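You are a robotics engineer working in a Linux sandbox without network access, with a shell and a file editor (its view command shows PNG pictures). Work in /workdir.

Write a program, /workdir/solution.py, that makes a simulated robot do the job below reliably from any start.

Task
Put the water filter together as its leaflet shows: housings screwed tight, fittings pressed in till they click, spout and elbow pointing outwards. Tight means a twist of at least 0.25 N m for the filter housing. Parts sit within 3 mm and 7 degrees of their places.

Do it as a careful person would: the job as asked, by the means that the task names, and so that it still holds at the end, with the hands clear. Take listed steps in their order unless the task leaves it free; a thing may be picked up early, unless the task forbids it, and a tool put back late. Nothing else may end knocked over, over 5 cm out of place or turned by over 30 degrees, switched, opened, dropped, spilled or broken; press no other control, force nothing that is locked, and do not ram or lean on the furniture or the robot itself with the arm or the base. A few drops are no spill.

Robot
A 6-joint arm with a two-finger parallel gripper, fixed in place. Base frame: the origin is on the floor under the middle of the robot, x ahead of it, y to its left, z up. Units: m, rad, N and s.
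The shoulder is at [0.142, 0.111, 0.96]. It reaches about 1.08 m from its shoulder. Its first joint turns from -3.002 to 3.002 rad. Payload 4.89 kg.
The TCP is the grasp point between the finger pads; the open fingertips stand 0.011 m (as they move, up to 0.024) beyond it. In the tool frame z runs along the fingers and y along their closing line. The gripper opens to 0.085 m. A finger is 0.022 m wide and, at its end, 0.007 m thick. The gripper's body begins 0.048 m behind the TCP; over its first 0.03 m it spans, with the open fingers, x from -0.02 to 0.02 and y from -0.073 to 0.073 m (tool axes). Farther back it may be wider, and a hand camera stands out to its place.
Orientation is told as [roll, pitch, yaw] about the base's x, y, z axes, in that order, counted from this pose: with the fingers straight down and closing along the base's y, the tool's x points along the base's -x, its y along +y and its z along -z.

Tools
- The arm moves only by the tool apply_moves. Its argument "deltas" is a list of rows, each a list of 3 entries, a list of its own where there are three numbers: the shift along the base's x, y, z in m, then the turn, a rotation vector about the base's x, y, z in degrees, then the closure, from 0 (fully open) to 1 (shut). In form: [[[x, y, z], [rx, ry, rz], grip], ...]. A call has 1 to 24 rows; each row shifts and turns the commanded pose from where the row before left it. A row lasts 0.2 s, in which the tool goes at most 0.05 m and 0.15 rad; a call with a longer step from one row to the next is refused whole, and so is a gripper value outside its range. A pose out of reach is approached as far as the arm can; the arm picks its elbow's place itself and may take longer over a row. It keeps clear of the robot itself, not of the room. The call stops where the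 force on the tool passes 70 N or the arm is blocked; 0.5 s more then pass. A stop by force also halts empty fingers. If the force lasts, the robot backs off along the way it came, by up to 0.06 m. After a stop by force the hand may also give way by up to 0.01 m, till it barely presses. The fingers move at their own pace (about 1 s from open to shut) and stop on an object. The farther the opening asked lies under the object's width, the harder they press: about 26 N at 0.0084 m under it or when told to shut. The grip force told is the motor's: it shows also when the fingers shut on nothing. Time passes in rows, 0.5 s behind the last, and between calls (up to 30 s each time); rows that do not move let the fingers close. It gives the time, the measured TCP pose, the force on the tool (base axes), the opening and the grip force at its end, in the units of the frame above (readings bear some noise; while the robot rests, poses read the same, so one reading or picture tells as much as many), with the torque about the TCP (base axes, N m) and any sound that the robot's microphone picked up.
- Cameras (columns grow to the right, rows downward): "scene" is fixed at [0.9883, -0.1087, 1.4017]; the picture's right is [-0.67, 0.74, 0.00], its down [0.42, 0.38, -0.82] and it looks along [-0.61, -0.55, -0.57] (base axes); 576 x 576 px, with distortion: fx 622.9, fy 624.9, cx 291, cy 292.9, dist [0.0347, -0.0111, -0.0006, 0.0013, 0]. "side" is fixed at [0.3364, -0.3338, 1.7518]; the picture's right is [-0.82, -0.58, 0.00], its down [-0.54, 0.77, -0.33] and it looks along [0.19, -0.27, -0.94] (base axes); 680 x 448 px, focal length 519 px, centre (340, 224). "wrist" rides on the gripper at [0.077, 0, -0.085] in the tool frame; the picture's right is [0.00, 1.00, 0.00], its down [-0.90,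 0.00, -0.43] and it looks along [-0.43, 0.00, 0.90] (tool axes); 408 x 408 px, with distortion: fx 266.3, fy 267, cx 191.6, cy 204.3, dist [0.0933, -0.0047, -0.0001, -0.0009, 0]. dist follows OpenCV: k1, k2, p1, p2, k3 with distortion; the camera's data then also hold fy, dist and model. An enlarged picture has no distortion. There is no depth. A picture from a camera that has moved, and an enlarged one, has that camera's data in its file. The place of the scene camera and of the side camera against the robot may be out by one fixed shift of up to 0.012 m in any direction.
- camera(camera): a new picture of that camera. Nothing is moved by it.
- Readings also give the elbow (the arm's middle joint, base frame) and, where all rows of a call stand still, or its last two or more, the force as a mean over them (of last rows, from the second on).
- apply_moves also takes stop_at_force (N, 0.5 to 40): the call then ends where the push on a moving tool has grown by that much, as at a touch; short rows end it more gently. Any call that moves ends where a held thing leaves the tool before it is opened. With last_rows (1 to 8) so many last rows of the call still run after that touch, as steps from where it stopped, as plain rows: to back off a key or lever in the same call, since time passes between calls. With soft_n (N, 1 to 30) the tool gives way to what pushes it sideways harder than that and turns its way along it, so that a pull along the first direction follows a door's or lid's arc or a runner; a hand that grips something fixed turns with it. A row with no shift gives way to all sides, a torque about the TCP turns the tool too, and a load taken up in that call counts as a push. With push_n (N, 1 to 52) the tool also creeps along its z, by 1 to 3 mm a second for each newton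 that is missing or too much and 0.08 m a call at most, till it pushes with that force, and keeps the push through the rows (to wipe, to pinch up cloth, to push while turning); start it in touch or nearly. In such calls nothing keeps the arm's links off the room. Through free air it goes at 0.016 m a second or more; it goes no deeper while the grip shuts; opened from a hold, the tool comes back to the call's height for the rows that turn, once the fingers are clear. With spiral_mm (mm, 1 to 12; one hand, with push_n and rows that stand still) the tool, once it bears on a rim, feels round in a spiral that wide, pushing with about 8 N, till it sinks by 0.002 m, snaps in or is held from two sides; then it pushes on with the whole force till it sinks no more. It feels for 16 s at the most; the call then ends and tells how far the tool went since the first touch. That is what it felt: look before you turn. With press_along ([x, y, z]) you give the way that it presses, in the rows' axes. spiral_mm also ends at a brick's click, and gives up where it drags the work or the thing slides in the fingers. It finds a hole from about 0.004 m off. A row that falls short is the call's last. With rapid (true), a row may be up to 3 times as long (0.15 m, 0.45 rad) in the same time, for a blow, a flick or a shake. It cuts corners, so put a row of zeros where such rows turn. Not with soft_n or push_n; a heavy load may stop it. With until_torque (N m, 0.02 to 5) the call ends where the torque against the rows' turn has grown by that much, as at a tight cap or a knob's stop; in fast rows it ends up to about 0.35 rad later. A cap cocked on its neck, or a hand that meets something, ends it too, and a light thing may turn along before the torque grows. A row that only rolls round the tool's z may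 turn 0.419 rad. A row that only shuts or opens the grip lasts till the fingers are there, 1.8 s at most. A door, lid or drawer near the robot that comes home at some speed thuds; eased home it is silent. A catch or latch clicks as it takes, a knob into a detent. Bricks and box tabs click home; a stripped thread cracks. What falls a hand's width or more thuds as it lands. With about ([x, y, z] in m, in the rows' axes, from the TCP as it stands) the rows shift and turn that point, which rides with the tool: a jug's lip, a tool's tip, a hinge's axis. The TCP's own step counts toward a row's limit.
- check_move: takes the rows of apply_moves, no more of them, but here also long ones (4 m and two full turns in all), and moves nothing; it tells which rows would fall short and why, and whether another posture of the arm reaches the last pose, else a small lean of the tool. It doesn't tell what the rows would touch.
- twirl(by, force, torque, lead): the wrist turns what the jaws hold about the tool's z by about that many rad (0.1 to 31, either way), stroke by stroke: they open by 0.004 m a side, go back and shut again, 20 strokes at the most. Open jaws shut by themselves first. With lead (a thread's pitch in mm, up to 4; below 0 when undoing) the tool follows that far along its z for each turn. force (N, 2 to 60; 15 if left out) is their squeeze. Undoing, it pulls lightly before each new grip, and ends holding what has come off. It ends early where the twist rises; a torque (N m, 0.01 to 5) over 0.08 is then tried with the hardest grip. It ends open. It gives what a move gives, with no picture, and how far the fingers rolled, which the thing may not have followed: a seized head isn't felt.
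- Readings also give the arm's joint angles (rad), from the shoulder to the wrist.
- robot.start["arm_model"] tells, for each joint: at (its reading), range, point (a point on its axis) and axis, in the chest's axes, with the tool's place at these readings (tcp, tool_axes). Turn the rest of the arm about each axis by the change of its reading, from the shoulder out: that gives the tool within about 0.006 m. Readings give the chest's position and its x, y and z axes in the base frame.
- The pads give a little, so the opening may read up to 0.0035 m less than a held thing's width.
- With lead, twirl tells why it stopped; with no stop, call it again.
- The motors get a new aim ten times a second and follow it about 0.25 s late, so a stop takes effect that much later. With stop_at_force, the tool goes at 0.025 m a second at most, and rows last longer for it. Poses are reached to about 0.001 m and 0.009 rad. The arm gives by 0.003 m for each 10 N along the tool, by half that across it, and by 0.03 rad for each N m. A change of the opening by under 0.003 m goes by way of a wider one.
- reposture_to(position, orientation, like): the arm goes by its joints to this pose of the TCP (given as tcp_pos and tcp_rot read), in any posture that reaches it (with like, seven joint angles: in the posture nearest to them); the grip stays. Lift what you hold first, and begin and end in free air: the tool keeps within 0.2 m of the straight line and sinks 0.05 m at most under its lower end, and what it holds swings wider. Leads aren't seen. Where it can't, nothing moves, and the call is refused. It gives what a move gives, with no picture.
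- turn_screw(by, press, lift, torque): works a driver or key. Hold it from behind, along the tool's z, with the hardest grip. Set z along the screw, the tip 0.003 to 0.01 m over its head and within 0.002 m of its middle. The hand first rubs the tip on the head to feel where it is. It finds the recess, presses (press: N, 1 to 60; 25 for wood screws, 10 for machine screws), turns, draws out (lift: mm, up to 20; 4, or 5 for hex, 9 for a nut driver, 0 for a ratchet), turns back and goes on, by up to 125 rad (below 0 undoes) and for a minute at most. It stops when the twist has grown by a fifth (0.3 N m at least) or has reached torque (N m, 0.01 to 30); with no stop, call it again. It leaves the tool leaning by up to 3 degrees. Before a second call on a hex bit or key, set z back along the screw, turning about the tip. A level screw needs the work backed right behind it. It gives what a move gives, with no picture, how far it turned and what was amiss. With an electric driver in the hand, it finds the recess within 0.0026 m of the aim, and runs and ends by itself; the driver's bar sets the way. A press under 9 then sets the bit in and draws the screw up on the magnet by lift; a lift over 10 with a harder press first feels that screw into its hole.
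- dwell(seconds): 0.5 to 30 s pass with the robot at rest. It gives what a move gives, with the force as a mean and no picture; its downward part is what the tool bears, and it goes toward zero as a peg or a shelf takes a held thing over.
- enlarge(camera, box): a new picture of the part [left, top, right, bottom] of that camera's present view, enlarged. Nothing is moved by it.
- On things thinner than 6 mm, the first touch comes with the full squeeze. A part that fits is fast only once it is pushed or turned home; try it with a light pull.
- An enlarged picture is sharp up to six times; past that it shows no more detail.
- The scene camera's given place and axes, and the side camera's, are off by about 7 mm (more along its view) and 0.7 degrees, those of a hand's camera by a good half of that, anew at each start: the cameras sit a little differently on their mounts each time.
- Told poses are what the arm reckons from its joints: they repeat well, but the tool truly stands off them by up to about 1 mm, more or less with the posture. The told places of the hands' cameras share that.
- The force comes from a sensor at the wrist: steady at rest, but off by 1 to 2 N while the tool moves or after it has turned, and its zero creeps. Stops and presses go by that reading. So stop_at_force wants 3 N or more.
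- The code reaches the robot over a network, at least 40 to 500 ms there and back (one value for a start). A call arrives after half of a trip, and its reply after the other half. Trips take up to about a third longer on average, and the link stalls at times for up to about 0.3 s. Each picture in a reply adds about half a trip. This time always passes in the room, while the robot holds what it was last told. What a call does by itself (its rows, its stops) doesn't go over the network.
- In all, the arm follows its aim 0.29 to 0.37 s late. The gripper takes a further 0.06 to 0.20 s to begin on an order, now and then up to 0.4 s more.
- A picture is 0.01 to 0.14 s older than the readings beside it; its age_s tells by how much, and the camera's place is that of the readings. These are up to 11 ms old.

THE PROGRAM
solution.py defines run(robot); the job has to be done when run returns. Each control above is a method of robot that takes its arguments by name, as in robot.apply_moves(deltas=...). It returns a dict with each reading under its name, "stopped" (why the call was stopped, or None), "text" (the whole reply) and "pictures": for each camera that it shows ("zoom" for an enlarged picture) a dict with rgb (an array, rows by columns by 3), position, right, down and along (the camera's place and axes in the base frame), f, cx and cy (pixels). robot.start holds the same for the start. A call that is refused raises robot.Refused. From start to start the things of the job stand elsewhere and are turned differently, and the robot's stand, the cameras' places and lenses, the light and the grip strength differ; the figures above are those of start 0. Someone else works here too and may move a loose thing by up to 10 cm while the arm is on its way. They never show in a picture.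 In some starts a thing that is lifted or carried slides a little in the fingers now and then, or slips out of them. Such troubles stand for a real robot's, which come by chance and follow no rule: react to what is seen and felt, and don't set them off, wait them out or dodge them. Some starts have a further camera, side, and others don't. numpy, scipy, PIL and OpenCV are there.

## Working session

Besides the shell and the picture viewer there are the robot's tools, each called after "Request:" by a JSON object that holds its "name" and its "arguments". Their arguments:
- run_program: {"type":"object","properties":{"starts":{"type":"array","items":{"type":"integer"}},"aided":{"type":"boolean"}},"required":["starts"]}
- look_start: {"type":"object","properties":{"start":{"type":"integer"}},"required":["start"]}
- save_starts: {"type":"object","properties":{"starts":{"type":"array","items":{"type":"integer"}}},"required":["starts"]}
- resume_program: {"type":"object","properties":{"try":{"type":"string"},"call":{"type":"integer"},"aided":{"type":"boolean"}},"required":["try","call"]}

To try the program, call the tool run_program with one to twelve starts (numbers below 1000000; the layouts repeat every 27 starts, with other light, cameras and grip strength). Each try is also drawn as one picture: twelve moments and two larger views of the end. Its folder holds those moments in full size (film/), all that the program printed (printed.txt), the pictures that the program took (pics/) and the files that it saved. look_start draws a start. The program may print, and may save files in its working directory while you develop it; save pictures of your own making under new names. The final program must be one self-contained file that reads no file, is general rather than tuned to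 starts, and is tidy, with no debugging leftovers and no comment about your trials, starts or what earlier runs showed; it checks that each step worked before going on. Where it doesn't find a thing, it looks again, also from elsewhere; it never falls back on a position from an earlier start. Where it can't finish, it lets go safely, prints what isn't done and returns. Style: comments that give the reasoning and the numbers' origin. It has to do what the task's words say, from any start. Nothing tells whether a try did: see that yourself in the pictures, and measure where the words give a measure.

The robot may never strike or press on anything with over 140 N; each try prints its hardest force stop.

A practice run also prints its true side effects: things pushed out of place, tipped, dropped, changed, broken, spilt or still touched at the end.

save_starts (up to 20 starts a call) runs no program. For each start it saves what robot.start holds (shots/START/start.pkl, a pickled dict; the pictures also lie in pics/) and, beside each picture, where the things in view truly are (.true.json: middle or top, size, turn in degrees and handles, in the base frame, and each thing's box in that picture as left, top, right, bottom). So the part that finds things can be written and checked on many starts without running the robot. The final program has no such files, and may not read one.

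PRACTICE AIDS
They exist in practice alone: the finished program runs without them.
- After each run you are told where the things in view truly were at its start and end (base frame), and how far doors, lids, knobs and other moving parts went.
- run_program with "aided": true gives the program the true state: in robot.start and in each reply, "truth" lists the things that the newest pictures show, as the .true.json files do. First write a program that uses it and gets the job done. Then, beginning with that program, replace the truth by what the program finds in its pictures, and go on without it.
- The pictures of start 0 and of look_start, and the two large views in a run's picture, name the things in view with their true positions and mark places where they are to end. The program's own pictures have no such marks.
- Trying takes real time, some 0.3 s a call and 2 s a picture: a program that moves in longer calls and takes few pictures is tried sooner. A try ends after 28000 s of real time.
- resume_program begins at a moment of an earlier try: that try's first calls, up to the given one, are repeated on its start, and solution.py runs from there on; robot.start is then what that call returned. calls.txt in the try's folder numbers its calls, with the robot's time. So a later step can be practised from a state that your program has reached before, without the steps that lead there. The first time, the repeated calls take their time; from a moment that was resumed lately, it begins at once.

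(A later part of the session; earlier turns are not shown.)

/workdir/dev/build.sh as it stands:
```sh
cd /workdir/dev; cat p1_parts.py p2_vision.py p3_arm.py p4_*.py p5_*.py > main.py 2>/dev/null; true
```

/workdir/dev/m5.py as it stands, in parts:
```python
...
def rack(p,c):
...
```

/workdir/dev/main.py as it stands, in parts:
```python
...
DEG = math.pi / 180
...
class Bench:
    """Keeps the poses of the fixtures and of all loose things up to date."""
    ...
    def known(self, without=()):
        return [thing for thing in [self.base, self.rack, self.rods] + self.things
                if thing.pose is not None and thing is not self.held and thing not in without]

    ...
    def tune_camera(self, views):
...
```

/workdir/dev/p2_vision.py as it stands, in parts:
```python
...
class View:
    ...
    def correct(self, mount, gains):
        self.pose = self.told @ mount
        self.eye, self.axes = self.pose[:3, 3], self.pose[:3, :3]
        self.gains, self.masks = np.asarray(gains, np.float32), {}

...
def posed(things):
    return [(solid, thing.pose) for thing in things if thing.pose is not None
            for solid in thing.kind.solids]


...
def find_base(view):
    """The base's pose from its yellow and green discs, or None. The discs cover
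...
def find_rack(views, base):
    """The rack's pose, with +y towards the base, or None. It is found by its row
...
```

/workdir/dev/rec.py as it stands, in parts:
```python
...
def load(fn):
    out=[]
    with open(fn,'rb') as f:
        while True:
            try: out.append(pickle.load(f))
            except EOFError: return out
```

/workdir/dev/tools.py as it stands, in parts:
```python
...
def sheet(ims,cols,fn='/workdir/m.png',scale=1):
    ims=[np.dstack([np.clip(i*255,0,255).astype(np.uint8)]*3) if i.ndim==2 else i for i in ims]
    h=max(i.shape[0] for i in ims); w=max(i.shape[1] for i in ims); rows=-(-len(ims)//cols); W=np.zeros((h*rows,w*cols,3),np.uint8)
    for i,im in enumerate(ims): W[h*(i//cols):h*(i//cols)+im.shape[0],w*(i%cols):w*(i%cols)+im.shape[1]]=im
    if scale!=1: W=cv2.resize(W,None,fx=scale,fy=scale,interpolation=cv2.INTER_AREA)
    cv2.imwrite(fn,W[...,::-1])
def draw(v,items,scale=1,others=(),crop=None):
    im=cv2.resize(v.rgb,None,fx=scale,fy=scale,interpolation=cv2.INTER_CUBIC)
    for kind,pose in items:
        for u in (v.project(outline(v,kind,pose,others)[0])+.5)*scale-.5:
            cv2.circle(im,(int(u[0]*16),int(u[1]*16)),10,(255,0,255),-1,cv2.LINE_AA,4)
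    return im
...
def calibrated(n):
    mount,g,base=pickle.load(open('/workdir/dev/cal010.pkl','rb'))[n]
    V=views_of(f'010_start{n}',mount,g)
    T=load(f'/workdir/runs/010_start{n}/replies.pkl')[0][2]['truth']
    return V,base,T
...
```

```bash
cd /workdir/dev; cat p3_arm.py
```

```text
# --------------------------------------------------------------------------
# The hand and the arm
# --------------------------------------------------------------------------

FULL_OPEN = 0.0853
DOWN = np.diag([-1.0, 1.0, -1.0, 1.0])  # the tool's axes with the fingers straight down
# The hand camera in the tool frame, as the task gives it: its columns are the
# picture's right, its down and its line of sight.
CAMERA = frame((0.077, 0, -0.0844), pitch=-25.44 * DEG) @ frame(yaw=90 * DEG)
PAD_HALF, PAD_LENGTH = 11 * MM, 37.5 * MM


def fingertip(opening):
    """How far the fingertips stand beyond the TCP. They swing on links of 57 mm,
    from 24 mm when shut to 11 mm when open."""
    return 24 * MM - (57 * MM - math.sqrt((57 * MM) ** 2 - (opening / 2 - 5.5 * MM) ** 2))


def finger_pieces(opening):
    """Corner points (mm) of one finger, and the (y, z) ends of its two links."""
    inner, tip = opening / 2 / MM, fingertip(opening) / MM
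    driver = (np.interp(opening, (0, 0.043, 0.085), (55, 63, 64)),
              np.interp(opening, (0, 0.043, 0.085), (-64, -74, -86)))
    knuckle, heel = (inner + 6, tip - 43), (inner + 21, tip - 50)
    return inner, tip, [(knuckle, (12.7, -78), 13), (heel, driver, 7), (knuckle, heel, 7)]


@lru_cache(maxsize=None)
def hand_balls(opening):
    """The hand as balls (x, y, z, radius) in the tool frame, measured from
    pictures. The bulky pieces carry a margin of 3 mm in their radius."""
    inner, tip, links = finger_pieces(opening)
    across = (-11, -5.5, 0, 5.5, 11)
    pieces = [(lattice(across, (inner, inner + 7.5), tip - np.arange(0, 38, 6.2)), 0),
              (lattice(across, (inner + 13.5,), tip - np.arange(6, 44, 6.2)), 0)]
    for start, end, half in links:
        pieces += [(lattice((-half, 0, half), (y,), (z,)), 8)
                   for y, z in np.linspace(start, end, 3 if start[1] - end[1] < 10 else 6)]
    pieces += [(points * (1, -1, 1), radius) for points, radius in pieces]
    pieces += [(lattice((-12, 0, 12), (-16, -8, 0, 8, 16), (-53,)), 4),  # palm
               (lattice((-10, 10), (-30, 30), (-70, -84)), 12),
               (circle(30, -105, count=12), 11),
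               (lattice((0,), (0,), range(-135, -261, -25)), 43),  # body and flange
               (lattice((-54, -42), (-16, 0, 16), (-86, -103, -120)), 6),  # cable box
               (lattice((50, 62), (0,), (-108,)), 11),  # camera and its bracket
               (place(CAMERA, lattice((-11, 0, 11), (-11, 0, 11), (-24, -12, -1))), 6)]
    return np.vstack([np.column_stack([points, np.full(len(points), radius * MM)])
                      for points, radius in pieces])


@lru_cache(maxsize=None)
def hand_solids(opening):
    """The fingers and their links as solids, for what they hide from the camera."""
    inner, tip, links = finger_pieces(opening)
    pieces = [lattice((-12, 12), (inner + 0.5, inner + 14), (tip + 1, tip - 45))]
    pieces += [np.vstack([lattice((-half - 7, half + 7), (y - 6, y + 7), (z - 7, z + 7))
                          for y, z in (start, end)]) for start, end, half in links]
    return [Solid(points * (1, side, 1)) for points in pieces for side in (1, -1)]


class Linkage:
    """Closed-form kinematics of the arm, in the posture that it starts in: three
    parallel joints in an upright plane, then two wrist joints."""

    def __init__(self, start):
        model = start['arm_model']
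        points = np.array(model['point']) + start['chest position']
        side, forward = np.array(model['axis'][1]), -np.array(model['axis'][5])
        tcp = np.add(model['tcp'], start['chest position'])
        self.shoulder = points[0]
        flat = [point - side * ((point - points[0]) @ side) for point in points]
        self.upper, self.fore = norm(flat[3] - flat[1]), norm(flat[4] - flat[3])
        self.offset = (points[5] - points[0]) @ side
        self.neck = (points[6] - points[5]) @ forward
        self.hand = (tcp - points[5]) @ np.array(model['tool_axes'])[:, 2]
        self.limits = np.delete(np.array(model['range']), 2, axis=0) + (0.08, -0.08)
        self.limits[0] = (-1.9, 1.95)  # beyond, check_move reports the robot's own body
        self.limits[2, 0] = 0.2  # a straighter elbow gives way too easily
        self.limits[4] = (0.35, math.pi - 0.35)  # away from the wrist's singularity

    def joints(self, pose):
        """The joint angles for a tool pose, or None if it is out of reach."""
        along = pose[:3, 2]
        wrist = pose[:3, 3] - self.hand * along - self.shoulder
        distance = math.hypot(wrist[0], wrist[1])
        if distance < 0.25:
            return None
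        pan = heading(wrist) - math.asin(self.offset / distance)
        c, s = math.cos(pan), math.sin(pan)
        ahead, aside = along[0] * c + along[1] * s, along[1] * c - along[0] * s
        pitch = math.atan2(-ahead, -along[2])
        x = wrist[0] * c + wrist[1] * s - self.neck * math.cos(pitch)
        z = wrist[2] + self.neck * math.sin(pitch)
        bend = (x * x + z * z - self.upper ** 2 - self.fore ** 2) / (2 * self.upper * self.fore)
        if abs(bend) > 1:
            return None
        elbow = math.acos(bend)
        lift = math.atan2(x, z) - math.atan2(self.fore * math.sin(elbow), self.upper + self.fore * bend)
        neck = np.array([c * math.cos(pitch), s * math.cos(pitch), -math.sin(pitch)])
        roll = math.atan2(neck @ pose[:3, 1], -neck @ pose[:3, 0])
        return np.array([pan, lift, elbow, lift + elbow - pitch, math.acos(aside), roll])

    def allowed(self, pose):
        """As joints(), but None also outside the joints' ranges."""
        angles = self.joints(pose)
        if angles is None or np.any(angles < self.limits[:, 0]) or np.any(angles > self.limits[:, 1]):
            return None
        # The upper arm meets the body when it leans back, the sooner the more it is turned left.
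        return angles if angles[1] > -0.42 + 0.22 * max(0.0, angles[0]) else None

    def skeleton(self, angles):
        """The elbow, the forearm's end, the wrist's first bend, and two axes."""
        pan, lift, elbow, wrist = angles[:4]
        ahead = np.array([math.cos(pan), math.sin(pan), 0])
        side = np.array([-ahead[1], ahead[0], 0])
        joint = self.shoulder + self.upper * (ahead * math.sin(lift) + UP * math.cos(lift))
        end = joint + self.fore * (ahead * math.sin(lift + elbow) + UP * math.cos(lift + elbow))
        neck = ahead * math.cos(lift + elbow - wrist) - UP * math.sin(lift + elbow - wrist)
        return joint, end, end + self.offset * side, side, neck

    def pose(self, angles):
        _, _, bend, side, neck = self.skeleton(angles)
        along = side * math.cos(angles[4]) - np.cross(neck, side) * math.sin(angles[4])
        across = np.cross(neck, along) * math.sin(angles[5]) - neck * math.cos(angles[5])
        pose = frame(bend + self.neck * neck + self.hand * along)
        pose[:3, :3] = np.column_stack([across, np.cross(along, across), along])
        return pose

    def balls(self, angles):
        """The forearm and wrist as balls: links of 40 mm radius, with 12 mm to spare."""
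        joint, end, bend, side, neck = self.skeleton(angles)
        points = np.vstack([np.linspace(joint, end, 9), np.linspace(end - 0.015 * side, bend, 5),
                            np.linspace(bend - 0.012 * neck, bend + self.neck * neck, 4)])
        return np.column_stack([points, np.full(len(points), 52 * MM)])


class Obstacles:
    """Things on the bench as upright columns with rounded box footprints. Nothing
    overhangs in this model, so a pose that is free stays free when raised."""

    def __init__(self):
        self.rows, self.owners = [], []

    def add(self, pose, half_x, half_y, radius, top, bore=0.0, owner=None):
        yaw = heading(pose[:3, 0])
        self.rows.append((pose[0, 3], pose[1, 3], math.cos(yaw), math.sin(yaw),
                          half_x, half_y, radius, top, bore))
        self.owners.append(owner)

    def add_thing(self, thing):
        for solid in thing.kind.solids:
            points = place(thing.pose, solid.points)
            top = points[:, 2].max()
            if solid.axis is not None and abs(thing.pose[2, :3] @ solid.axis) > 0.98:
                middle = place(thing.pose, solid.centre)
                radius = norm((points - middle)[:, :2], axis=1).max()
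                self.add(frame(middle), 0, 0, radius, top, solid.bore, thing)
            else:
                (x, y), size, angle = cv2.minAreaRect((points[:, :2] / MM).astype(np.float32))
                self.add(at_mm(x, y, yaw=angle * DEG), size[0] * MM / 2, size[1] * MM / 2, 0, top,
                         owner=thing)

    @cached_property
    def table(self):
        return np.array(self.rows, np.float32).reshape(-1, 9)

    def gaps(self, balls):
        """The least distance of the balls from each column, up to 40 mm."""
        x, y, _, _, half_x, half_y, radius, top, _ = self.table.T
        low = (balls[:, :3] - balls[:, 3:]).min(axis=0) - 40 * MM
        high = (balls[:, :3] + balls[:, 3:]).max(axis=0) + 40 * MM
        size = np.hypot(half_x, half_y) + radius
        near = ((top > low[2]) & (x + size > low[0]) & (x - size < high[0])
                & (y + size > low[1]) & (y - size < high[1]))
        gaps = np.full(len(top), 40 * MM)
        if near.any():
            x, y, cos, sin, half_x, half_y, radius, top, bore = self.table[near].T[:, :, None]
            balls = balls.astype(np.float32)
            dx, dy = balls[:, 0] - x, balls[:, 1] - y
            u, v = np.abs(dx * cos + dy * sin) - half_x, np.abs(dy * cos - dx * sin) - half_y
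            out = np.hypot(np.maximum(u, 0), np.maximum(v, 0)) + np.minimum(np.maximum(u, v), 0)
            out = np.where(bore > 0, np.maximum(out - radius, bore - out), out - radius)
            over = balls[:, 2] - top
            distance = (np.hypot(np.maximum(out, 0), np.maximum(over, 0))
                        + np.minimum(np.maximum(out, over), 0) - balls[:, 3])
            gaps[near] = np.minimum(distance.min(axis=1), 40 * MM)
        return gaps

    def gap(self, balls):
        return self.gaps(balls).min(initial=40 * MM)


def moved_balls(pose, balls):
    return np.column_stack([place(pose, balls[:, :3]), balls[:, 3]])


def over_table(balls):
    return (balls[:, 2] - balls[:, 3]).min() - TABLE


class Arm:
    """Moves the robot and keeps track of the tool's pose.

    The tool follows commanded steps more closely (0.3 mm) than its readings
    tell (0.5 mm), so the pose is the sum of the steps, set right by each hand
    picture, whose camera pose is the finest reading there is."""

    def __init__(self, robot):
        self.robot, self.reply = robot, robot.start
        self.linkage = Linkage(robot.start)
        self.pose = self.measured()
        self.closure = 0.0
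        self.mount, self.gains = np.eye(4), np.ones(3)
        self.heard = ''

    def measured(self):
        pose = frame(self.reply['tcp_pos'])
        pose[:3, :3] = Rotation.from_euler('xyz', self.reply['tcp_rot']).as_matrix()
        return pose @ DOWN

    @property
    def opening(self):
        return round(self.reply['opening'], 3)

    def take(self, reply):
        """Note a reply and return why its call ended early, or None. After a stop
        the arm's own aim is where it stands."""
        self.reply = reply
        self.heard += ' ' + str(reply.get('heard', ''))
        stopped = reply['stopped'] or ('out of reach' if 'out of reach' in reply['text'] else None)
        if stopped:
            self.pose = self.measured()
        return stopped

    def follow(self, poses, **options):
        """Go through the poses, a row each. Returns why it stopped, or None."""
        for first in range(0, len(poses), 24):
            rows = []
            for pose in poses[first:first + 24]:
                rows.append([(pose[:3, 3] - self.pose[:3, 3]).tolist(),
                             (turn_between(self.pose, pose) / DEG).tolist(), self.closure])
                self.pose = pose
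            stopped = self.take(self.robot.apply_moves(deltas=rows, **options))
            if stopped:
                return stopped
        return None

    @staticmethod
    def line(start, end, stride=40 * MM):
        """Rows along a straight line, within the limits of 0.05 m and 0.15 rad."""
        shift, turn = end[:3, 3] - start[:3, 3], turn_between(start, end)
        count = math.ceil(max(norm(shift) / stride, norm(turn) / 0.148, 0.5))
        return [twist(shift * k / count, turn * k / count, start[:3, 3]) @ start
                for k in range(1, count + 1)]

    def swing(self, first, last):
        """Rows along a straight line in joint space, which never leaves the reach."""
        count = 1
        while True:
            poses = [self.linkage.pose(angles) for angles in np.linspace(first, last, count + 1)]
            worst = max(max(norm(b[:3, 3] - a[:3, 3]) / 0.047, norm(turn_between(a, b)) / 0.142)
                        for a, b in zip(poses, poses[1:]))
            if worst <= 1:
                return poses[1:]
            count = max(count + 1, int(count * worst))

    def move(self, pose, stride=40 * MM):
        stopped = self.follow(self.line(self.pose, pose, stride))
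        if stopped:
            raise Trouble(stopped)

    def feel(self, pose, force):
        """Go straight towards a pose until the push grows by `force`; True if it did."""
        return bool(self.follow(self.line(self.pose, pose), stop_at_force=force))

    def set_opening(self, opening):
        """Set the opening that the fingers go to with the next rows."""
        self.closure = float(np.clip(1 - opening / FULL_OPEN, 0, 1))

    def fingers(self, opening):
        self.set_opening(opening)
        self.follow([self.pose])

    def body(self, pose, angles, load):
        """Balls of the hand with its load, and of the arm."""
        return moved_balls(pose, load), self.linkage.balls(angles)

    def raised(self, pose, z):
        """The pose at the height z and its joint angles, moved in or out as far as
        the arm's reach needs it."""
        inwards = unit((self.linkage.shoulder - pose[:3, 3]) * (1, 1, 0))
        for pull in sorted(np.arange(-15, 21) * 10 * MM, key=abs):
            high = shifted(pose, (z - pose[2, 3]) * UP + pull * inwards)
            angles = self.linkage.joints(high)
            if angles is not None and angles[2] > 0.17 and angles[1] > -0.44 + 0.22 * max(0.0, angles[0]):
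                return high, angles
        return None, None

    def route(self, goal, obstacles, load, wary=None):
        """Rows that go up, across and down to the goal, no higher than it takes to
        keep 15 mm from everything, or None. `wary` holds further obstacles that
        count only on the way across."""
        def gap(pose, *sets):
            angles = self.linkage.joints(pose)
            if angles is None:
                return -1.0
            hand, arm = self.body(pose, angles, load)
            return min(over_table(hand), *(found.gap(balls) for found in sets for balls in (hand, arm)))

        def upright_or_free(low, high):
            return (norm((high - low)[:2, 3]) < 1 * MM
                    or all(gap(pose, obstacles) > min(8 * MM, gap(low, obstacles))
                           for pose in self.line(low, high, 15 * MM)))

        start = self.pose
        for z in np.arange(min(start[2, 3], goal[2, 3]), 1.25, 15 * MM):
            (rise, first), (drop, last) = (self.raised(end, max(z, end[2, 3])) for end in (start, goal))
            if rise is None or drop is None:
                continue
            across = self.swing(first, last)
            checks = [rise, drop] + [self.linkage.pose(angles)
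                                     for angles in np.linspace(first, last, 2 * len(across) + 1)]
            if (all(gap(pose, obstacles, wary or obstacles) >= 15 * MM for pose in checks)
                    and upright_or_free(start, rise) and upright_or_free(goal, drop)):
                # Rows of rest keep the lagging arm from cutting corners, and let it settle.
                up = self.line(start, rise) + [rise] if rise[2, 3] - start[2, 3] > 2 * MM else []
                down = [drop] + self.line(drop, goal) if drop[2, 3] - goal[2, 3] > 2 * MM else []
                rows = (up + across + down)[:-1] + [goal] * 3
                return [pose for a, b in zip([start] + rows, rows) for pose in self.line(a, b, 0.0495)]
        return None

    def picture(self, target=None, span=None):
        """A hand picture: all of it, or `span` wide about a target."""
        lens = self.robot.start['pictures']['wrist']
        size = lens['rgb'].shape[0]
        half, middle = size // 2, np.array([size, size]) / 2
        if span is not None:
            local = place(inv(self.pose @ CAMERA @ self.mount), target)
            middle = np.array([lens['cx'], lens['cy']]) + lens['f'] * local[:2] / local[2]
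            half = int(np.clip(lens['f'] * span / local[2], size / 6, size) / 2)
        x, y = (int(value) for value in np.clip(middle, half, size - half))
        reply = self.robot.enlarge(camera='wrist', box=[x - half, y - half, x + half, y + half])
        view = View(reply['pictures']['zoom'], self.mount, self.gains)
        self.pose = view.told @ inv(CAMERA)
        view.hand = [(solid, self.pose) for solid in hand_solids(self.opening)]
        return view
```

```bash
cd /workdir/dev; cat p4_a_bench.py; cat t_search.py; cat tools.py; cat rec.py
```

```text
# --------------------------------------------------------------------------
# The bench: where everything is
# --------------------------------------------------------------------------

# The loose things, tall ones first since they hide the others.
LOOSE = [HOUSING] * 3 + list(CARTRIDGES.values()) + [BLOCK, SPOUT, METER, VALVE, STOPPER, ELBOW] \
    + [BUNG] * 3 + [SEAL] * 3
TALLEST = 0.215  # the spout in its block
MOVED_BY = 0.10  # how far someone else may move a loose thing
# The workplace in the rack's frame (mm), with +y towards the base. First the spots
# to look at, which cover the mat and its rim, then what stands round the mat as
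# (x range, y range, top): the leaning leaflets as steps, and the other jobs' things.
SURVEY = ((-330, 50), (-330, 280), (-50, 300), (230, 280), (230, 50), (-50, 30))
RODS_AT = (-388, 198)
FURNITURE = ([((-900, 900), (385 + 20 * k, 700), 40 + 40 * k) for k in range(7)]
             + [((-900, -470), (-80, 700), 70), ((-455, -405), (15, 75), 22), ((410, 900), (-80, 700), 170)])
# A true thing's support is over 0.5 in nearly all views, a false one's under 0.4.
FOUND, GONE = 0.42, 0.25


class Bench:
    """Keeps the poses of the fixtures and of all loose things up to date."""

    def __init__(self, arm):
        self.arm = arm
        self.base, self.rack, self.rods = Thing(BASE), Thing(RACK), Thing(RODS)
        self.things = [Thing(kind) for kind in LOOSE]
        self.block = self.things[LOOSE.index(BLOCK)]
        self.held = None
        self.surveyed = False
        self.refuted = []  # (kind, spot) where a close look showed no such thing

    def known(self, without=()):
        return [thing for thing in [self.base, self.rack, self.rods] + self.things
                if thing.pose is not None and thing is not self.held and thing not in without]

    def lost(self):
        return [thing for thing in self.things if thing.pose is None]

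    def loose(self):
        return [thing for thing in self.known() if thing in self.things and not thing.mounted]

    # ---- Moving about

    def obstacles(self, without=()):
        """All that the hand has to avoid. Until the bench has been surveyed, that
        is a blanket as high as the tallest part."""
        found = Obstacles()
        if not self.surveyed:
            found.add(frame(), 1.5, 1.5, 0, TABLE + TALLEST)
        for thing in self.known(without):
            found.add_thing(thing)
        if self.rack.pose is not None:
            for (x0, x1), (y0, y1), top in FURNITURE:
                found.add(self.rack.pose @ at_mm((x0 + x1) / 2, (y0 + y1) / 2),
                          (x1 - x0) / 2 * MM, (y1 - y0) / 2 * MM, 0, TABLE + top * MM)
        return found

    def whereabouts(self):
        """Where the loose things could be by now if someone has moved them."""
        found = Obstacles()
        for thing in self.loose():
            if thing.kind is not SPOUT:
                found.add(frame(thing.centre), 0, 0, MOVED_BY + 30 * MM, thing.heights[1])
        for thing in self.lost():
            found.add(frame(), 1.5, 1.5, 0, TABLE + min(thing.kind.height, HOUSING.height))
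        return found

    def way(self, pose, load=None):
        """Rows to a pose, if possible above all that may have been moved, or None."""
        load = hand_balls(self.arm.opening) if load is None else load
        obstacles = self.obstacles()
        return (self.arm.route(pose, obstacles, load, self.whereabouts())
                or self.arm.route(pose, obstacles, load))

    def go(self, pose, load=None):
        rows = self.way(pose, load)
        stopped = self.arm.follow(rows) if rows else 'found no free way for the arm'
        if stopped:
            raise Trouble(stopped)

    def viewpoints(self, target, distance, slant, unlike):
        """Free tool poses that show a target from that distance, best first. The
        line of sight should be `slant` off the vertical, and the camera should be
        turned otherwise than in the views `unlike`."""
        now = self.arm.linkage.joints(self.arm.pose)
        ranked = []
        for yaw, pitch in itertools.product(range(0, 360, 15), (37, 25, 12, 0, -12, -25)):
            tool = frame(yaw=yaw * DEG, pitch=pitch * DEG) @ DOWN
            camera = tool @ CAMERA
            sight = camera[:3, :3] @ unit(np.array([0, -0.2, 1]))  # clear of the fingers
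            tool = shifted(tool, target - distance * sight - camera[:3, 3])
            angles = self.arm.linkage.allowed(tool)
            if angles is not None:
                alike = sum(max(0, 0.35 + 0.65 * camera[:3, 0] @ view.axes[:, 0]) ** 2 for view in unlike)
                cost = (abs(math.acos(-sight[2]) - slant) + 0.4 * alike
                        + (0.05 * np.abs(angles - now).max() if now is not None else 0))
                ranked.append((cost, len(ranked), tool, angles))
        obstacles, hand = self.obstacles(), hand_balls(self.arm.opening)
        for _, _, tool, angles in sorted(ranked):
            balls = np.vstack(self.arm.body(tool, angles, hand))
            if min(obstacles.gap(balls), over_table(balls)) > 20 * MM:
                yield tool

    def look(self, target, distance, span=None, slant=0.0, unlike=(), at=None):
        """A picture of a target, `span` wide if that is given, from where most of the
        thing `at` shows. Where no viewpoint is free, it is taken from farther off."""
        others = self.cover(target, [at])
        for least, far in itertools.product((0.7, 0), distance * np.array([1, 1.2, 1.45, 1.75, 2.1])):
            for tool in itertools.islice(self.viewpoints(target, far, slant, unlike), 40):
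                if at and 1 - hidden((tool @ CAMERA)[:3, 3], place(at.pose, at.kind.balls[:, :3]),
                                     others).mean() < least:
                    continue
                if self.way(tool):
                    self.go(tool)
                    return self.arm.picture(target, span)
        raise Trouble('found no viewpoint')

    # ---- The first look round

    def guess_base(self):
        """Where the fixed cameras see the base, or else the spot they are aimed at."""
        pictures = self.arm.robot.start['pictures']
        views = [View(pictures[name]) for name in ('scene', 'side') if name in pictures]
        for view in views:
            pose = find_base(view)
            if pose is not None:
                return pose[:3, 3]
        return views[0].on_level(views[0].middle, TABLE)

    def find_fixtures(self):
        """Find the base and the rack from high up; returns the views taken."""
        guess = self.guess_base()
        for spot in np.vstack([guess, guess + circle(200, 0, count=6)]):
            views = [self.look(spot, 0.48)]
            self.base.pose = find_base(views[0])
            if self.base.pose is not None:
                break
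        else:
            raise Trouble('found no filter base')
        for _ in range(4):
            views.append(self.look(self.base.pose[:3, 3], 0.48, unlike=views))
            self.rack.pose = find_rack(views, self.base.pose)
            if self.rack.pose is not None:
                return views
        raise Trouble('found no rack')

    def survey_views(self, shift=(0, 0), distance=0.40):
        views = []
        for spot in np.add(SURVEY, shift):
            views.append(self.look(place(self.rack.pose, (*spot * MM, 0)), distance, unlike=views[-1:]))
        return views

    def tune_camera(self, views):
        arm = self.arm
        arm.mount, self.base.pose = calibrate(views, self.base.pose, posed(self.loose()))
        for view in views:
            view.correct(arm.mount, view.gains)
        arm.gains = white_gains(views, self.base.pose)
        for view in views:
            view.correct(arm.mount, arm.gains)
        self.rack.pose = refine(views, RACK, self.rack.pose, ON_FLAT, posed(self.loose()), (8, 5, 3, 2))

    def explore(self):
        """Find everything, and calibrate the hand camera on the base."""
        views = self.find_fixtures() + self.survey_views()
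        self.tune_camera(views)
        usual = self.rack.pose @ at_mm(*RODS_AT)
        score, self.rods.pose = self.weigh(views, RODS, usual, span=50 * MM)
        if score < GONE:
            self.rods.pose = usual
        self.search(self.whole_plan(views))
        self.surveyed = all(thing.kind is not SPOUT for thing in self.lost())
        # Views from nearer by tell a shift of the camera from a tilt.
        near = []
        for _ in range(3):
            near.append(self.look(self.base.centre, 0.22, slant=15 * DEG, unlike=near))
        self.tune_camera(views + near)

    # ---- Finding things

    def cover(self, spot, without=()):
        """The solids that may hide something at a spot."""
        return posed(thing for thing in self.known(without)
                     if norm((thing.centre - spot)[:2]) < 0.12 + thing.kind.radius)

    def weigh(self, views, kind, seed, without=(), sigma=ON_FLAT, span=4 * MM):
        """The support for a thing near a seed pose and its fitted pose, from the
        views that show it best."""
        middle = place(seed, kind.centre)
        others = self.cover(middle, without)
        shares = [outline(view, kind, seed, others)[2] * view.scale(middle) ** 0.3
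                  if view.inside(view.project(middle), -20) else 0 for view in views]
        chosen = [views[index] for index in np.argsort(shares)[::-1][:4] if shares[index] > 0.4 * max(shares)]
        if not chosen:
            return 0.0, seed
        pose = slide(chosen[0], kind, seed, span, others)[1]
        pose = refine(chosen, kind, pose, sigma, others, (6, 4, 3, 2))
        return support(chosen, kind, pose, others)[0], pose

    def lodgings(self, kind, pose):
        """The poses in which a thing that seems to rest there on the bench may truly
        be: on the bench, on a fixture, or hung by its shoulder in a hole or on an edge."""
        pose = shifted(pose, (TABLE - place(pose, kind.points)[:, 2].min()) * UP)
        for fixture in self.known([thing for thing in self.things if thing is not self.block]):
            half_x, half_y, top = fixture.kind.solids[0].points.max(axis=0)
            x, y, _ = place(inv(fixture.pose), place(pose, kind.centre))
            outside = max(abs(x) - half_x, abs(y) - half_y)
            if outside > 12 * MM or fixture.kind is kind:
                continue
            if kind is BLOCK or fixture is self.base and any(
                    math.hypot(x / MM - u, y / MM - v) < radius
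                    for sites, radius in ((NECKS, 24), (PORTS, 13)) for u, v in sites.values()):
                return []
            lifts = [lift for lift, may in ((0.0, outside > -4 * MM), (top, outside < 4 * MM)) if may]
            if kind.stem and tilt(pose) < 0.1 and (outside > 0 or fixture is not self.base):
                lifts.append(top - kind.stem)
            return [shifted(pose, lift * UP) for lift in lifts]
        return [pose]

    def candidates(self, plan, kind, count, without=()):
        """(support, pose) of the likeliest things of a kind in a plan, best first."""
        rests = range(kind is SPOUT, len(kind.rests))  # the spout cannot stand by itself
        seeds = [pose for rest in rests for seed in plan.seeds(kind, rest, count)
                 for pose in self.lodgings(kind, seed)]
        found = [self.weigh(plan.views, kind, seed, without) for seed in seeds]
        if kind is SPOUT and self.block.pose is not None:
            turns = [self.block.pose @ at_mm(0, 0, BLOCK_TOP - STEM, yaw * DEG) for yaw in range(0, 360, 8)]
            turns.sort(key=lambda pose: -sum(slide(view, kind, pose, 5 * MM)[0] for view in plan.views))
            found += [self.weigh(plan.views, kind, pose, without, LEANING, 0) for pose in turns[:5]]
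        return sorted(found, key=lambda entry: -entry[0])

    def whole_plan(self, views):
        return Plan(views, self.rack.pose @ at_mm(-60, 170), 0.50, 0.28)

    def taken(self, kind, pose):
        """Whether something else is known to be at a pose, or known not to be."""
        middle = place(pose, kind.centre)
        for thing in self.known([self.base, self.rack, self.rods]):
            nested = len({kind, thing.kind}) == 2 and {kind, thing.kind} & {SEAL, BLOCK, SPOUT}
            if not nested and norm(thing.centre - middle) < 0.45 * (kind.radius + thing.kind.radius):
                return True
        return any(other is kind and norm(spot - middle) < 12 * MM for other, spot in self.refuted)

    def search(self, plan):
        """Give the lost things the best places that a plan shows for them."""
        for kind in dict.fromkeys(thing.kind for thing in self.lost()):
            wanted = [thing for thing in self.lost() if thing.kind is kind]
            for score, pose in self.candidates(plan, kind, 3 + LOOSE.count(kind)):
                if wanted and score > FOUND and not self.taken(kind, pose):
                    wanted.pop().pose = pose

    def check(self, views):
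        """Mark as lost the loose things that the views should show but do not."""
        for thing in self.loose():
            others = self.cover(thing.centre, [thing])
            showing = [view for view in views if view.inside(view.project(thing.centre))
                       and outline(view, thing.kind, thing.pose, others)[2] > 0.6]
            if showing and self.weigh(showing, thing.kind, thing.pose, [thing])[0] < GONE:
                thing.was_at, thing.pose = thing.centre, None

    def recover(self):
        """Find whatever is lost: about its last place, then all over the bench,
        then from other viewpoints. A fall may have upset the neighbours too."""
        for thing in self.lost():
            if thing.pose is None and thing.was_at is not None:
                spot, views = np.append(thing.was_at[:2], TABLE), []
                for _ in range(2):
                    views.append(self.look(spot, 0.30, slant=12 * DEG, unlike=views))
                self.check(views)
                self.search(Plan(views, frame(spot), 0.17, 0.17))
        for shift, distance in (((0, 0), 0.40), ((-60, 40), 0.33), ((60, -50), 0.33)):
            if self.lost():
                views = self.survey_views(shift, distance)
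                self.check(views)
                self.search(self.whole_plan(views))
        self.surveyed = True

    def study(self, thing):
        """Get a thing's exact pose from two close-ups; True if it is still there."""
        kind, middle = thing.kind, thing.centre
        span, views = 2.6 * kind.radius + 40 * MM, []
        for _ in range(2):
            views.append(self.look(middle, 0.19 + kind.radius, span, 22 * DEG, views, at=thing))
        plan = Plan(views, frame((*middle[:2], thing.heights[0])), 0.5 * span, 0.5 * span, span / 110)
        found = [entry for entry in self.candidates(plan, kind, 2, [thing])
                 if norm(place(entry[1], kind.centre) - middle) < kind.radius + 10 * MM][:3]
        found.append(self.weigh(views, kind, thing.pose, [thing]))
        # It may also lean on something, if that explains the pictures clearly better.
        for _, pose in list(found):
            score, pose = self.weigh(views, kind, pose, [thing], LEANING if kind is SPOUT else PROPPED, 0)
            found.append((score - 0.06 * (kind is not SPOUT), pose))
        score, pose = max(found, key=lambda entry: entry[0])
        thing.was_at, thing.pose = middle, None
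        if score > FOUND and not self.taken(kind, pose):
            thing.pose = pose
        return thing.pose is not None
import sys; sys.path.insert(0,'/workdir/dev')
from tools import *
class A: pass
for n in map(int,sys.argv[1:]):
    V,base,T=calibrated(n); W=[v for v in V if v.f<300]
    for v in W: v.correct(np.eye(4),(1,1,1))
    b=Bench(A()); b.base.pose=find_base(W[0]); b.rack.pose=find_rack(W[:2],b.base.pose); t0=time.time()
    b.tune_camera(W)
    usual=b.rack.pose@at_mm(*RODS_AT); sc,b.rods.pose=b.weigh(W,RODS,usual,span=.05)
    log={}
    orig=b.candidates
    def cand(plan,kind,count,without=()):
        log[kind]=orig(plan,kind,count,without); return log[kind]
    b.candidates=cand
    b.search(b.whole_plan(W)); out=[]
    for k in dict.fromkeys(LOOSE):
        th=[t for t in b.things if t.kind is k]; s=''
        for t in th:
            if t.pose is None: s+='LOST(%.0f),'%(100*max([x for x,_ in log[k]],default=0)); continue
            s+='%.0f'%(100*[x for x,p in log[k] if p is t.pose][0])
            tr=[x for x in T if KINDS[x['name']] is k]
            if tr:
                x=min(tr,key=lambda x:norm(t.centre-x['centre'])); d=norm(t.centre-x['centre'])
                if d>.004: s+='!d%.0f'%(d*1e3)
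                if abs(tilt(t.pose)/DEG-x['tilt'])>15: s+='!t%.0f/%.0f'%(tilt(t.pose)/DEG,x['tilt'])
            s+=','
        bad=max([x for x,p in log[k] if all(t.pose is None or norm((place(p,k.centre)-t.centre)[:2])>.025 for t in th)],default=0)
        out.append(k.name.split()[0 if 'cartr' in k.name else -1][:4]+' '+s[:-1]+'|%.0f'%(100*bad))
    print(n,round(time.time()-t0),'s rods %.0f'%(100*sc),np.round(place(inv(usual),b.rods.pose[:3,3])[:2]*1e3),' '.join(out),flush=True)
    pickle.dump([t.pose for t in [b.base,b.rack,b.rods]+b.things],open(f'/workdir/dev/scene{n}.pkl','wb'))
import sys,pickle,json,time; sys.path.insert(0,'/workdir/dev')
from main import *
from rec import load
RACKS={0:(.396,-.487,180),1:(.382,.498,270),3:(.444,-.442,180),4:(.385,.501,270),5:(.394,.442,270),6:(.447,-.438,180),7:(.389,-.444,180),8:(.406,.458,268),9:(.374,-.229,225),10:(.448,-.489,180),11:(.498,-.44,180),12:(.394,.469,270),13:(.397,.507,270),14:(.455,-.505,180),15:(.488,.45,270),16:(.392,.504,270)}
def views_of(run,mount=np.eye(4),gains=(1,1,1)):
    out=[]; opening=.085
    for name,k,r in load(f'/workdir/runs/{run}/replies.pkl'):
        if 'opening' in r: opening=round(r['opening'],3)
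        if name=='enlarge' and k['camera']=='wrist':
            v=View(r['pictures']['zoom'],mount,gains); v.tool=v.told@inv(CAMERA); v.hand=[(s,v.tool) for s in hand_solids(opening)]; v.truth=r.get('truth'); out.append(v)
    return out
def sheet(ims,cols,fn='/workdir/m.png',scale=1):
    ims=[np.dstack([np.clip(i*255,0,255).astype(np.uint8)]*3) if i.ndim==2 else i for i in ims]
    h=max(i.shape[0] for i in ims); w=max(i.shape[1] for i in ims); rows=-(-len(ims)//cols); W=np.zeros((h*rows,w*cols,3),np.uint8)
    for i,im in enumerate(ims): W[h*(i//cols):h*(i//cols)+im.shape[0],w*(i%cols):w*(i%cols)+im.shape[1]]=im
    if scale!=1: W=cv2.resize(W,None,fx=scale,fy=scale,interpolation=cv2.INTER_AREA)
    cv2.imwrite(fn,W[...,::-1])
def draw(v,items,scale=1,others=(),crop=None):
    im=cv2.resize(v.rgb,None,fx=scale,fy=scale,interpolation=cv2.INTER_CUBIC)
    for kind,pose in items:
        for u in (v.project(outline(v,kind,pose,others)[0])+.5)*scale-.5:
            cv2.circle(im,(int(u[0]*16),int(u[1]*16)),10,(255,0,255),-1,cv2.LINE_AA,4)
    return im
class Replay:
    """feeds recorded replies; raises StopIteration at the end"""
    class Refused(Exception): pass
    def __init__(s,run):
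        s.log=load(f'/workdir/runs/{run}/replies.pkl'); s.start=s.log[0][2]; s.i=1
    def __getattr__(s,name):
        def call(**k):
            s.last=(name,k)
            if s.i>=len(s.log): raise StopIteration(name,k)
            n,kk,r=s.log[s.i]; s.i+=1
            assert n==name,(s.i,n,name)
            return r
        return call
KINDS={k.name:k for k in list(CARTRIDGES.values())+[SEAL,BUNG,METER,STOPPER,VALVE,ELBOW,SPOUT,BASE]}
KINDS.update({'housing seal':SEAL,'cartridge bung':BUNG,'filter housing':HOUSING})
STARTS=(0,1,2,3,5,6,8,9,10,11,14,15)
def calibrated(n):
    mount,g,base=pickle.load(open('/workdir/dev/cal010.pkl','rb'))[n]
    V=views_of(f'010_start{n}',mount,g)
    T=load(f'/workdir/runs/010_start{n}/replies.pkl')[0][2]['truth']
    return V,base,T
def zooms(V,c):
    return [v for v in V if v.f>400 and norm(v.project(np.array(c))-v.size/2)<60]
"""dev only: record every call and reply, print a line for each."""
import pickle, time, numpy as np
class Recorder:
    def __init__(s, robot, verbose=False):
        s._r=robot; s.start=robot.start; s.Refused=robot.Refused; s.f=open('replies.pkl','wb'); s.n=0; s.verbose=verbose
        pickle.dump(('start',{},robot.start),s.f); s.f.flush(); s.t0=time.time()
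    def __getattr__(s,name):
        fn=getattr(s._r,name)
        def call(**k):
            r=fn(**k); s.n+=1
            pickle.dump((name,k,r),s.f); s.f.flush()
            if r.get('stopped') or s.verbose: print('  #',s.n,name,r.get('time'),r.get('stopped'),r.get('heard',''))
            return r
        return call
def load(fn):
    out=[]
    with open(fn,'rb') as f:
        while True:
            try: out.append(pickle.load(f))
            except EOFError: return out
```

View /workdir/start0/pics/000_scene.png

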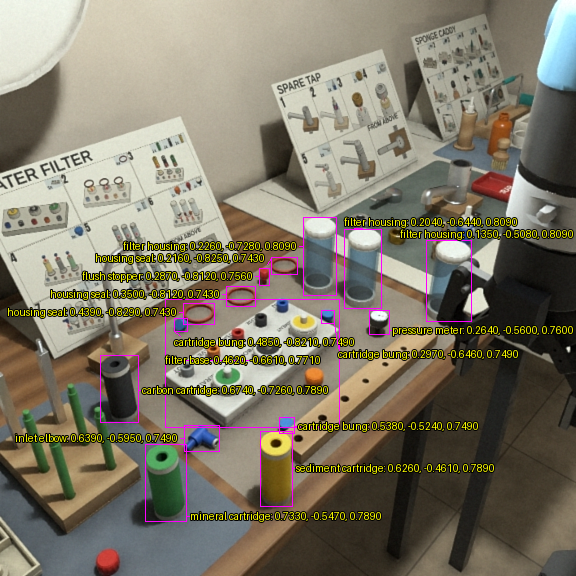

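```bash
cd /workdir; ls; ls runs; cat solution.py; cd dev; sh build.sh; export OMP_NUM_THREADS=1; (python t_search.py 0 1 2 3 5 6 > /tmp/a.txt & python t_search.py 8 9 10 11 14 15 > /tmp/b.txt; wait); cat /tmp/a.txt /tmp/b.txt
```

```text
dev
m.png
m2.png
pics
runs
shots
solution.py
start0
002_start0
004_start0
005_start0
006_start0
007_start0
008_start0
009_start0
009_start1
009_start10
009_start6
010_start0
010_start1
010_start10
010_start11
010_start14
010_start15
010_start2
010_start3
010_start5
010_start6
010_start8
010_start9
011_start6
011_start8
import sys,time; sys.path.insert(0,'/workdir/dev')
from main import *
from rec import Recorder
import os,pickle
def run(robot):
    r=Recorder(robot); arm=Arm(r); b=Bench(arm)
    v=b.find_fixtures(); v+=b.survey_views()
    n=int(os.getcwd().split('start')[-1])
    extra={8:[(-170,262),(190,194)],6:[(-208,312),(-222,224)]}[n]
    R=lambda x,y,z:place(b.rack.pose,np.array([x,y,z])*MM)
    T={}
    for t in robot.start['truth']: T.setdefault(t['name'],np.array(t['centre']))
    L=[(T['sediment cartridge'],.14,'cart',2),(T['cartridge bung'],.05,'bung',2),(T['filter housing'],.18,'housing',3),(T['pressure meter'],.05,'meter',2),(T['flush stopper'],.05,'stopper',2),(T['inlet elbow'],.05,'elbow',3),(T['housing seal'],.05,'seal',2),
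       (R(*extra[1],17),.05,'valve',2),(R(*extra[0],105),.27,'spout',4),(R(*extra[0],40),.12,'block',3),(R(-390,205,70),.3,'pegs',2),(R(0,450,130),.6,'leaflet',2),(T['filter base'],.33,'base',3),(R(-104,0,20),.17,'rack',2)]
    names=[]
    for c,span,name,count in L:
        seen=[]
        for _ in range(count):
            try: seen.append(b.look(c,.45,span,slant=55*DEG,unlike=seen)); names.append((name,c))
            except Trouble as e: print(name,e)
    pickle.dump(names,open('names.pkl','wb'))
0 18 s rods 40 [-4.  6.] hous 52,53,54|23 sedi 70|21 carb 72|34 mine 79|20 bloc 73|56 spou 60|43 mete 67|44 valv 70|44 stop 73|39 elbo 77|26 bung 68!t180/62,75,78|0 seal 64,73,80|0
1 16 s rods 48 [-2.  7.] hous 52,53,56|24 sedi 71|14 carb 73|27 mine 78|20 bloc 77|42 spou 71|31 mete 67|64 valv 48|31 stop 81|37 elbo 60|19 bung 72,72,76|0 seal 61,63,72|0
2 15 s rods 34 [-3.  7.] hous 43,50,60|35 sedi 58|22 carb 69|33 mine 71|19 bloc 73|28 spou 54|35 mete 59|44 valv LOST(40)|40 stop 68|40 elbo 68|36 bung 53,64,72|0 seal 56,63,67|0
3 16 s rods 32 [-3.  8.] hous LOST(39),LOST(39),LOST(39)|39 sedi 62|13 carb 60|30 mine 58|16 bloc 59|28 spou 60|26 mete 55|48 valv LOST(31)|31 stop 50|37 elbo 45|25 bung 47,58,60|0 seal 54,59,62|0
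5 18 s rods 28 [-4.  9.] hous LOST(42),LOST(42),LOST(42)|42 sedi 51|12 carb 54|30 mine 61|11 bloc 60|0 spou 45|25 mete 56|44 valv 50|35 stop 44!d595!t180/0|42 elbo 56!d17!t180/90|23 bung LOST(60),59,60|41 seal LOST(67),51,67|37
6 21 s rods 48 [-3.  7.] hous 60,62,66|23 sedi 68|11 carb 77|36 mine 81|20 bloc 71|32 spou 57|31 mete 59|59 valv 57|16 stop 65|37 elbo 81|50 bung 57!t180/0,58,66|0 seal 65,68,75|0
8 18 s rods 50 [  6. -11.] hous 54,57,57|26 sedi 81|12 carb 80|28 mine 80|14 bloc 67|39 spou 67|30 mete 75|52 valv 68|25 stop 70|50 elbo 76|0 bung 71,83,84|0 seal 66,75,75|0
9 16 s rods 46 [-2.  8.] hous 48,50,53|24 sedi 73|13 carb 72|39 mine 76|13 bloc 63|35 spou 47|28 mete 66|40 valv 62|32 stop 64|37 elbo 62|28 bung 72,72,75|0 seal 63,64,65|0
10 15 s rods 40 [-2.  8.] hous LOST(54),47,54|41 sedi 66|12 carb 66|35 mine 69|14 bloc 66|31 spou 67|27 mete 61|58 valv 64|23 stop 62|35 elbo 59|28 bung 60!t180/68,69,74|0 seal 58,65,73|0
11 16 s rods 45 [-3.  8.] hous 52,53,54|22 sedi 66|17 carb 74|22 mine 80|16 bloc 71|0 spou 51|28 mete 65|45 valv 50|49 stop 68|42 elbo 73|24 bung 75,82,84|0 seal 63,65,74|0
14 18 s rods 35 [-3.  9.] hous 47,50,51|35 sedi 43|18 carb 62|24 mine 67|12 bloc 70|35 spou LOST(38)|38 mete 53|47 valv 42|24 stop 63|39 elbo 63|26 bung 48,65,66|0 seal 48,59,66|0
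15 20 s rods 44 [-2.  8.] hous 53,54,59|19 sedi 65|16 carb 70|39 mine 77|21 bloc 71|18 spou 58|29 mete 66|61 valv 55|18 stop 76|39 elbo 76|23 bung 65,73,76|0 seal 61,73,75|0
```

```bash
cd /workdir; cd dev; cat > t_show.py <<'EOF'
import sys; sys.path.insert(0,'/workdir/dev')
from tools import *
class A: pass
n=int(sys.argv[1])
V,base,T=calibrated(n); W=[v for v in V if v.f<300]
for v in W: v.correct(np.eye(4),(1,1,1))
b=Bench(A()); b.base.pose=find_base(W[0]); b.rack.pose=find_rack(W[:2],b.base.pose)
b.tune_camera(W)
print(np.round(b.arm.mount[:3,3]*1e3,1), Rotation.from_matrix(b.arm.mount[:3,:3]).as_rotvec()/DEG, b.arm.gains,[round(v.grain,3) for v in W])
P=pickle.load(open(f'scene{n}.pkl','rb'))
for t,p in zip([b.base,b.rack,b.rods]+b.things,P): t.pose=p
items=[(t.kind,t.pose) for t in b.known()]
sheet([draw(v,items,1.5,posed(b.known())) for v in W[-6:]],3)
EOF
OMP_NUM_THREADS=1 python t_show.py 5
```

```text
[  3.2  -0.9 -11.2] [-0.11432364 -0.17929286 -0.5100402 ] [0.93989071 1.         1.06863217] [0.037, 0.039, 0.037, 0.039, 0.033, 0.03, 0.025, 0.034]
```

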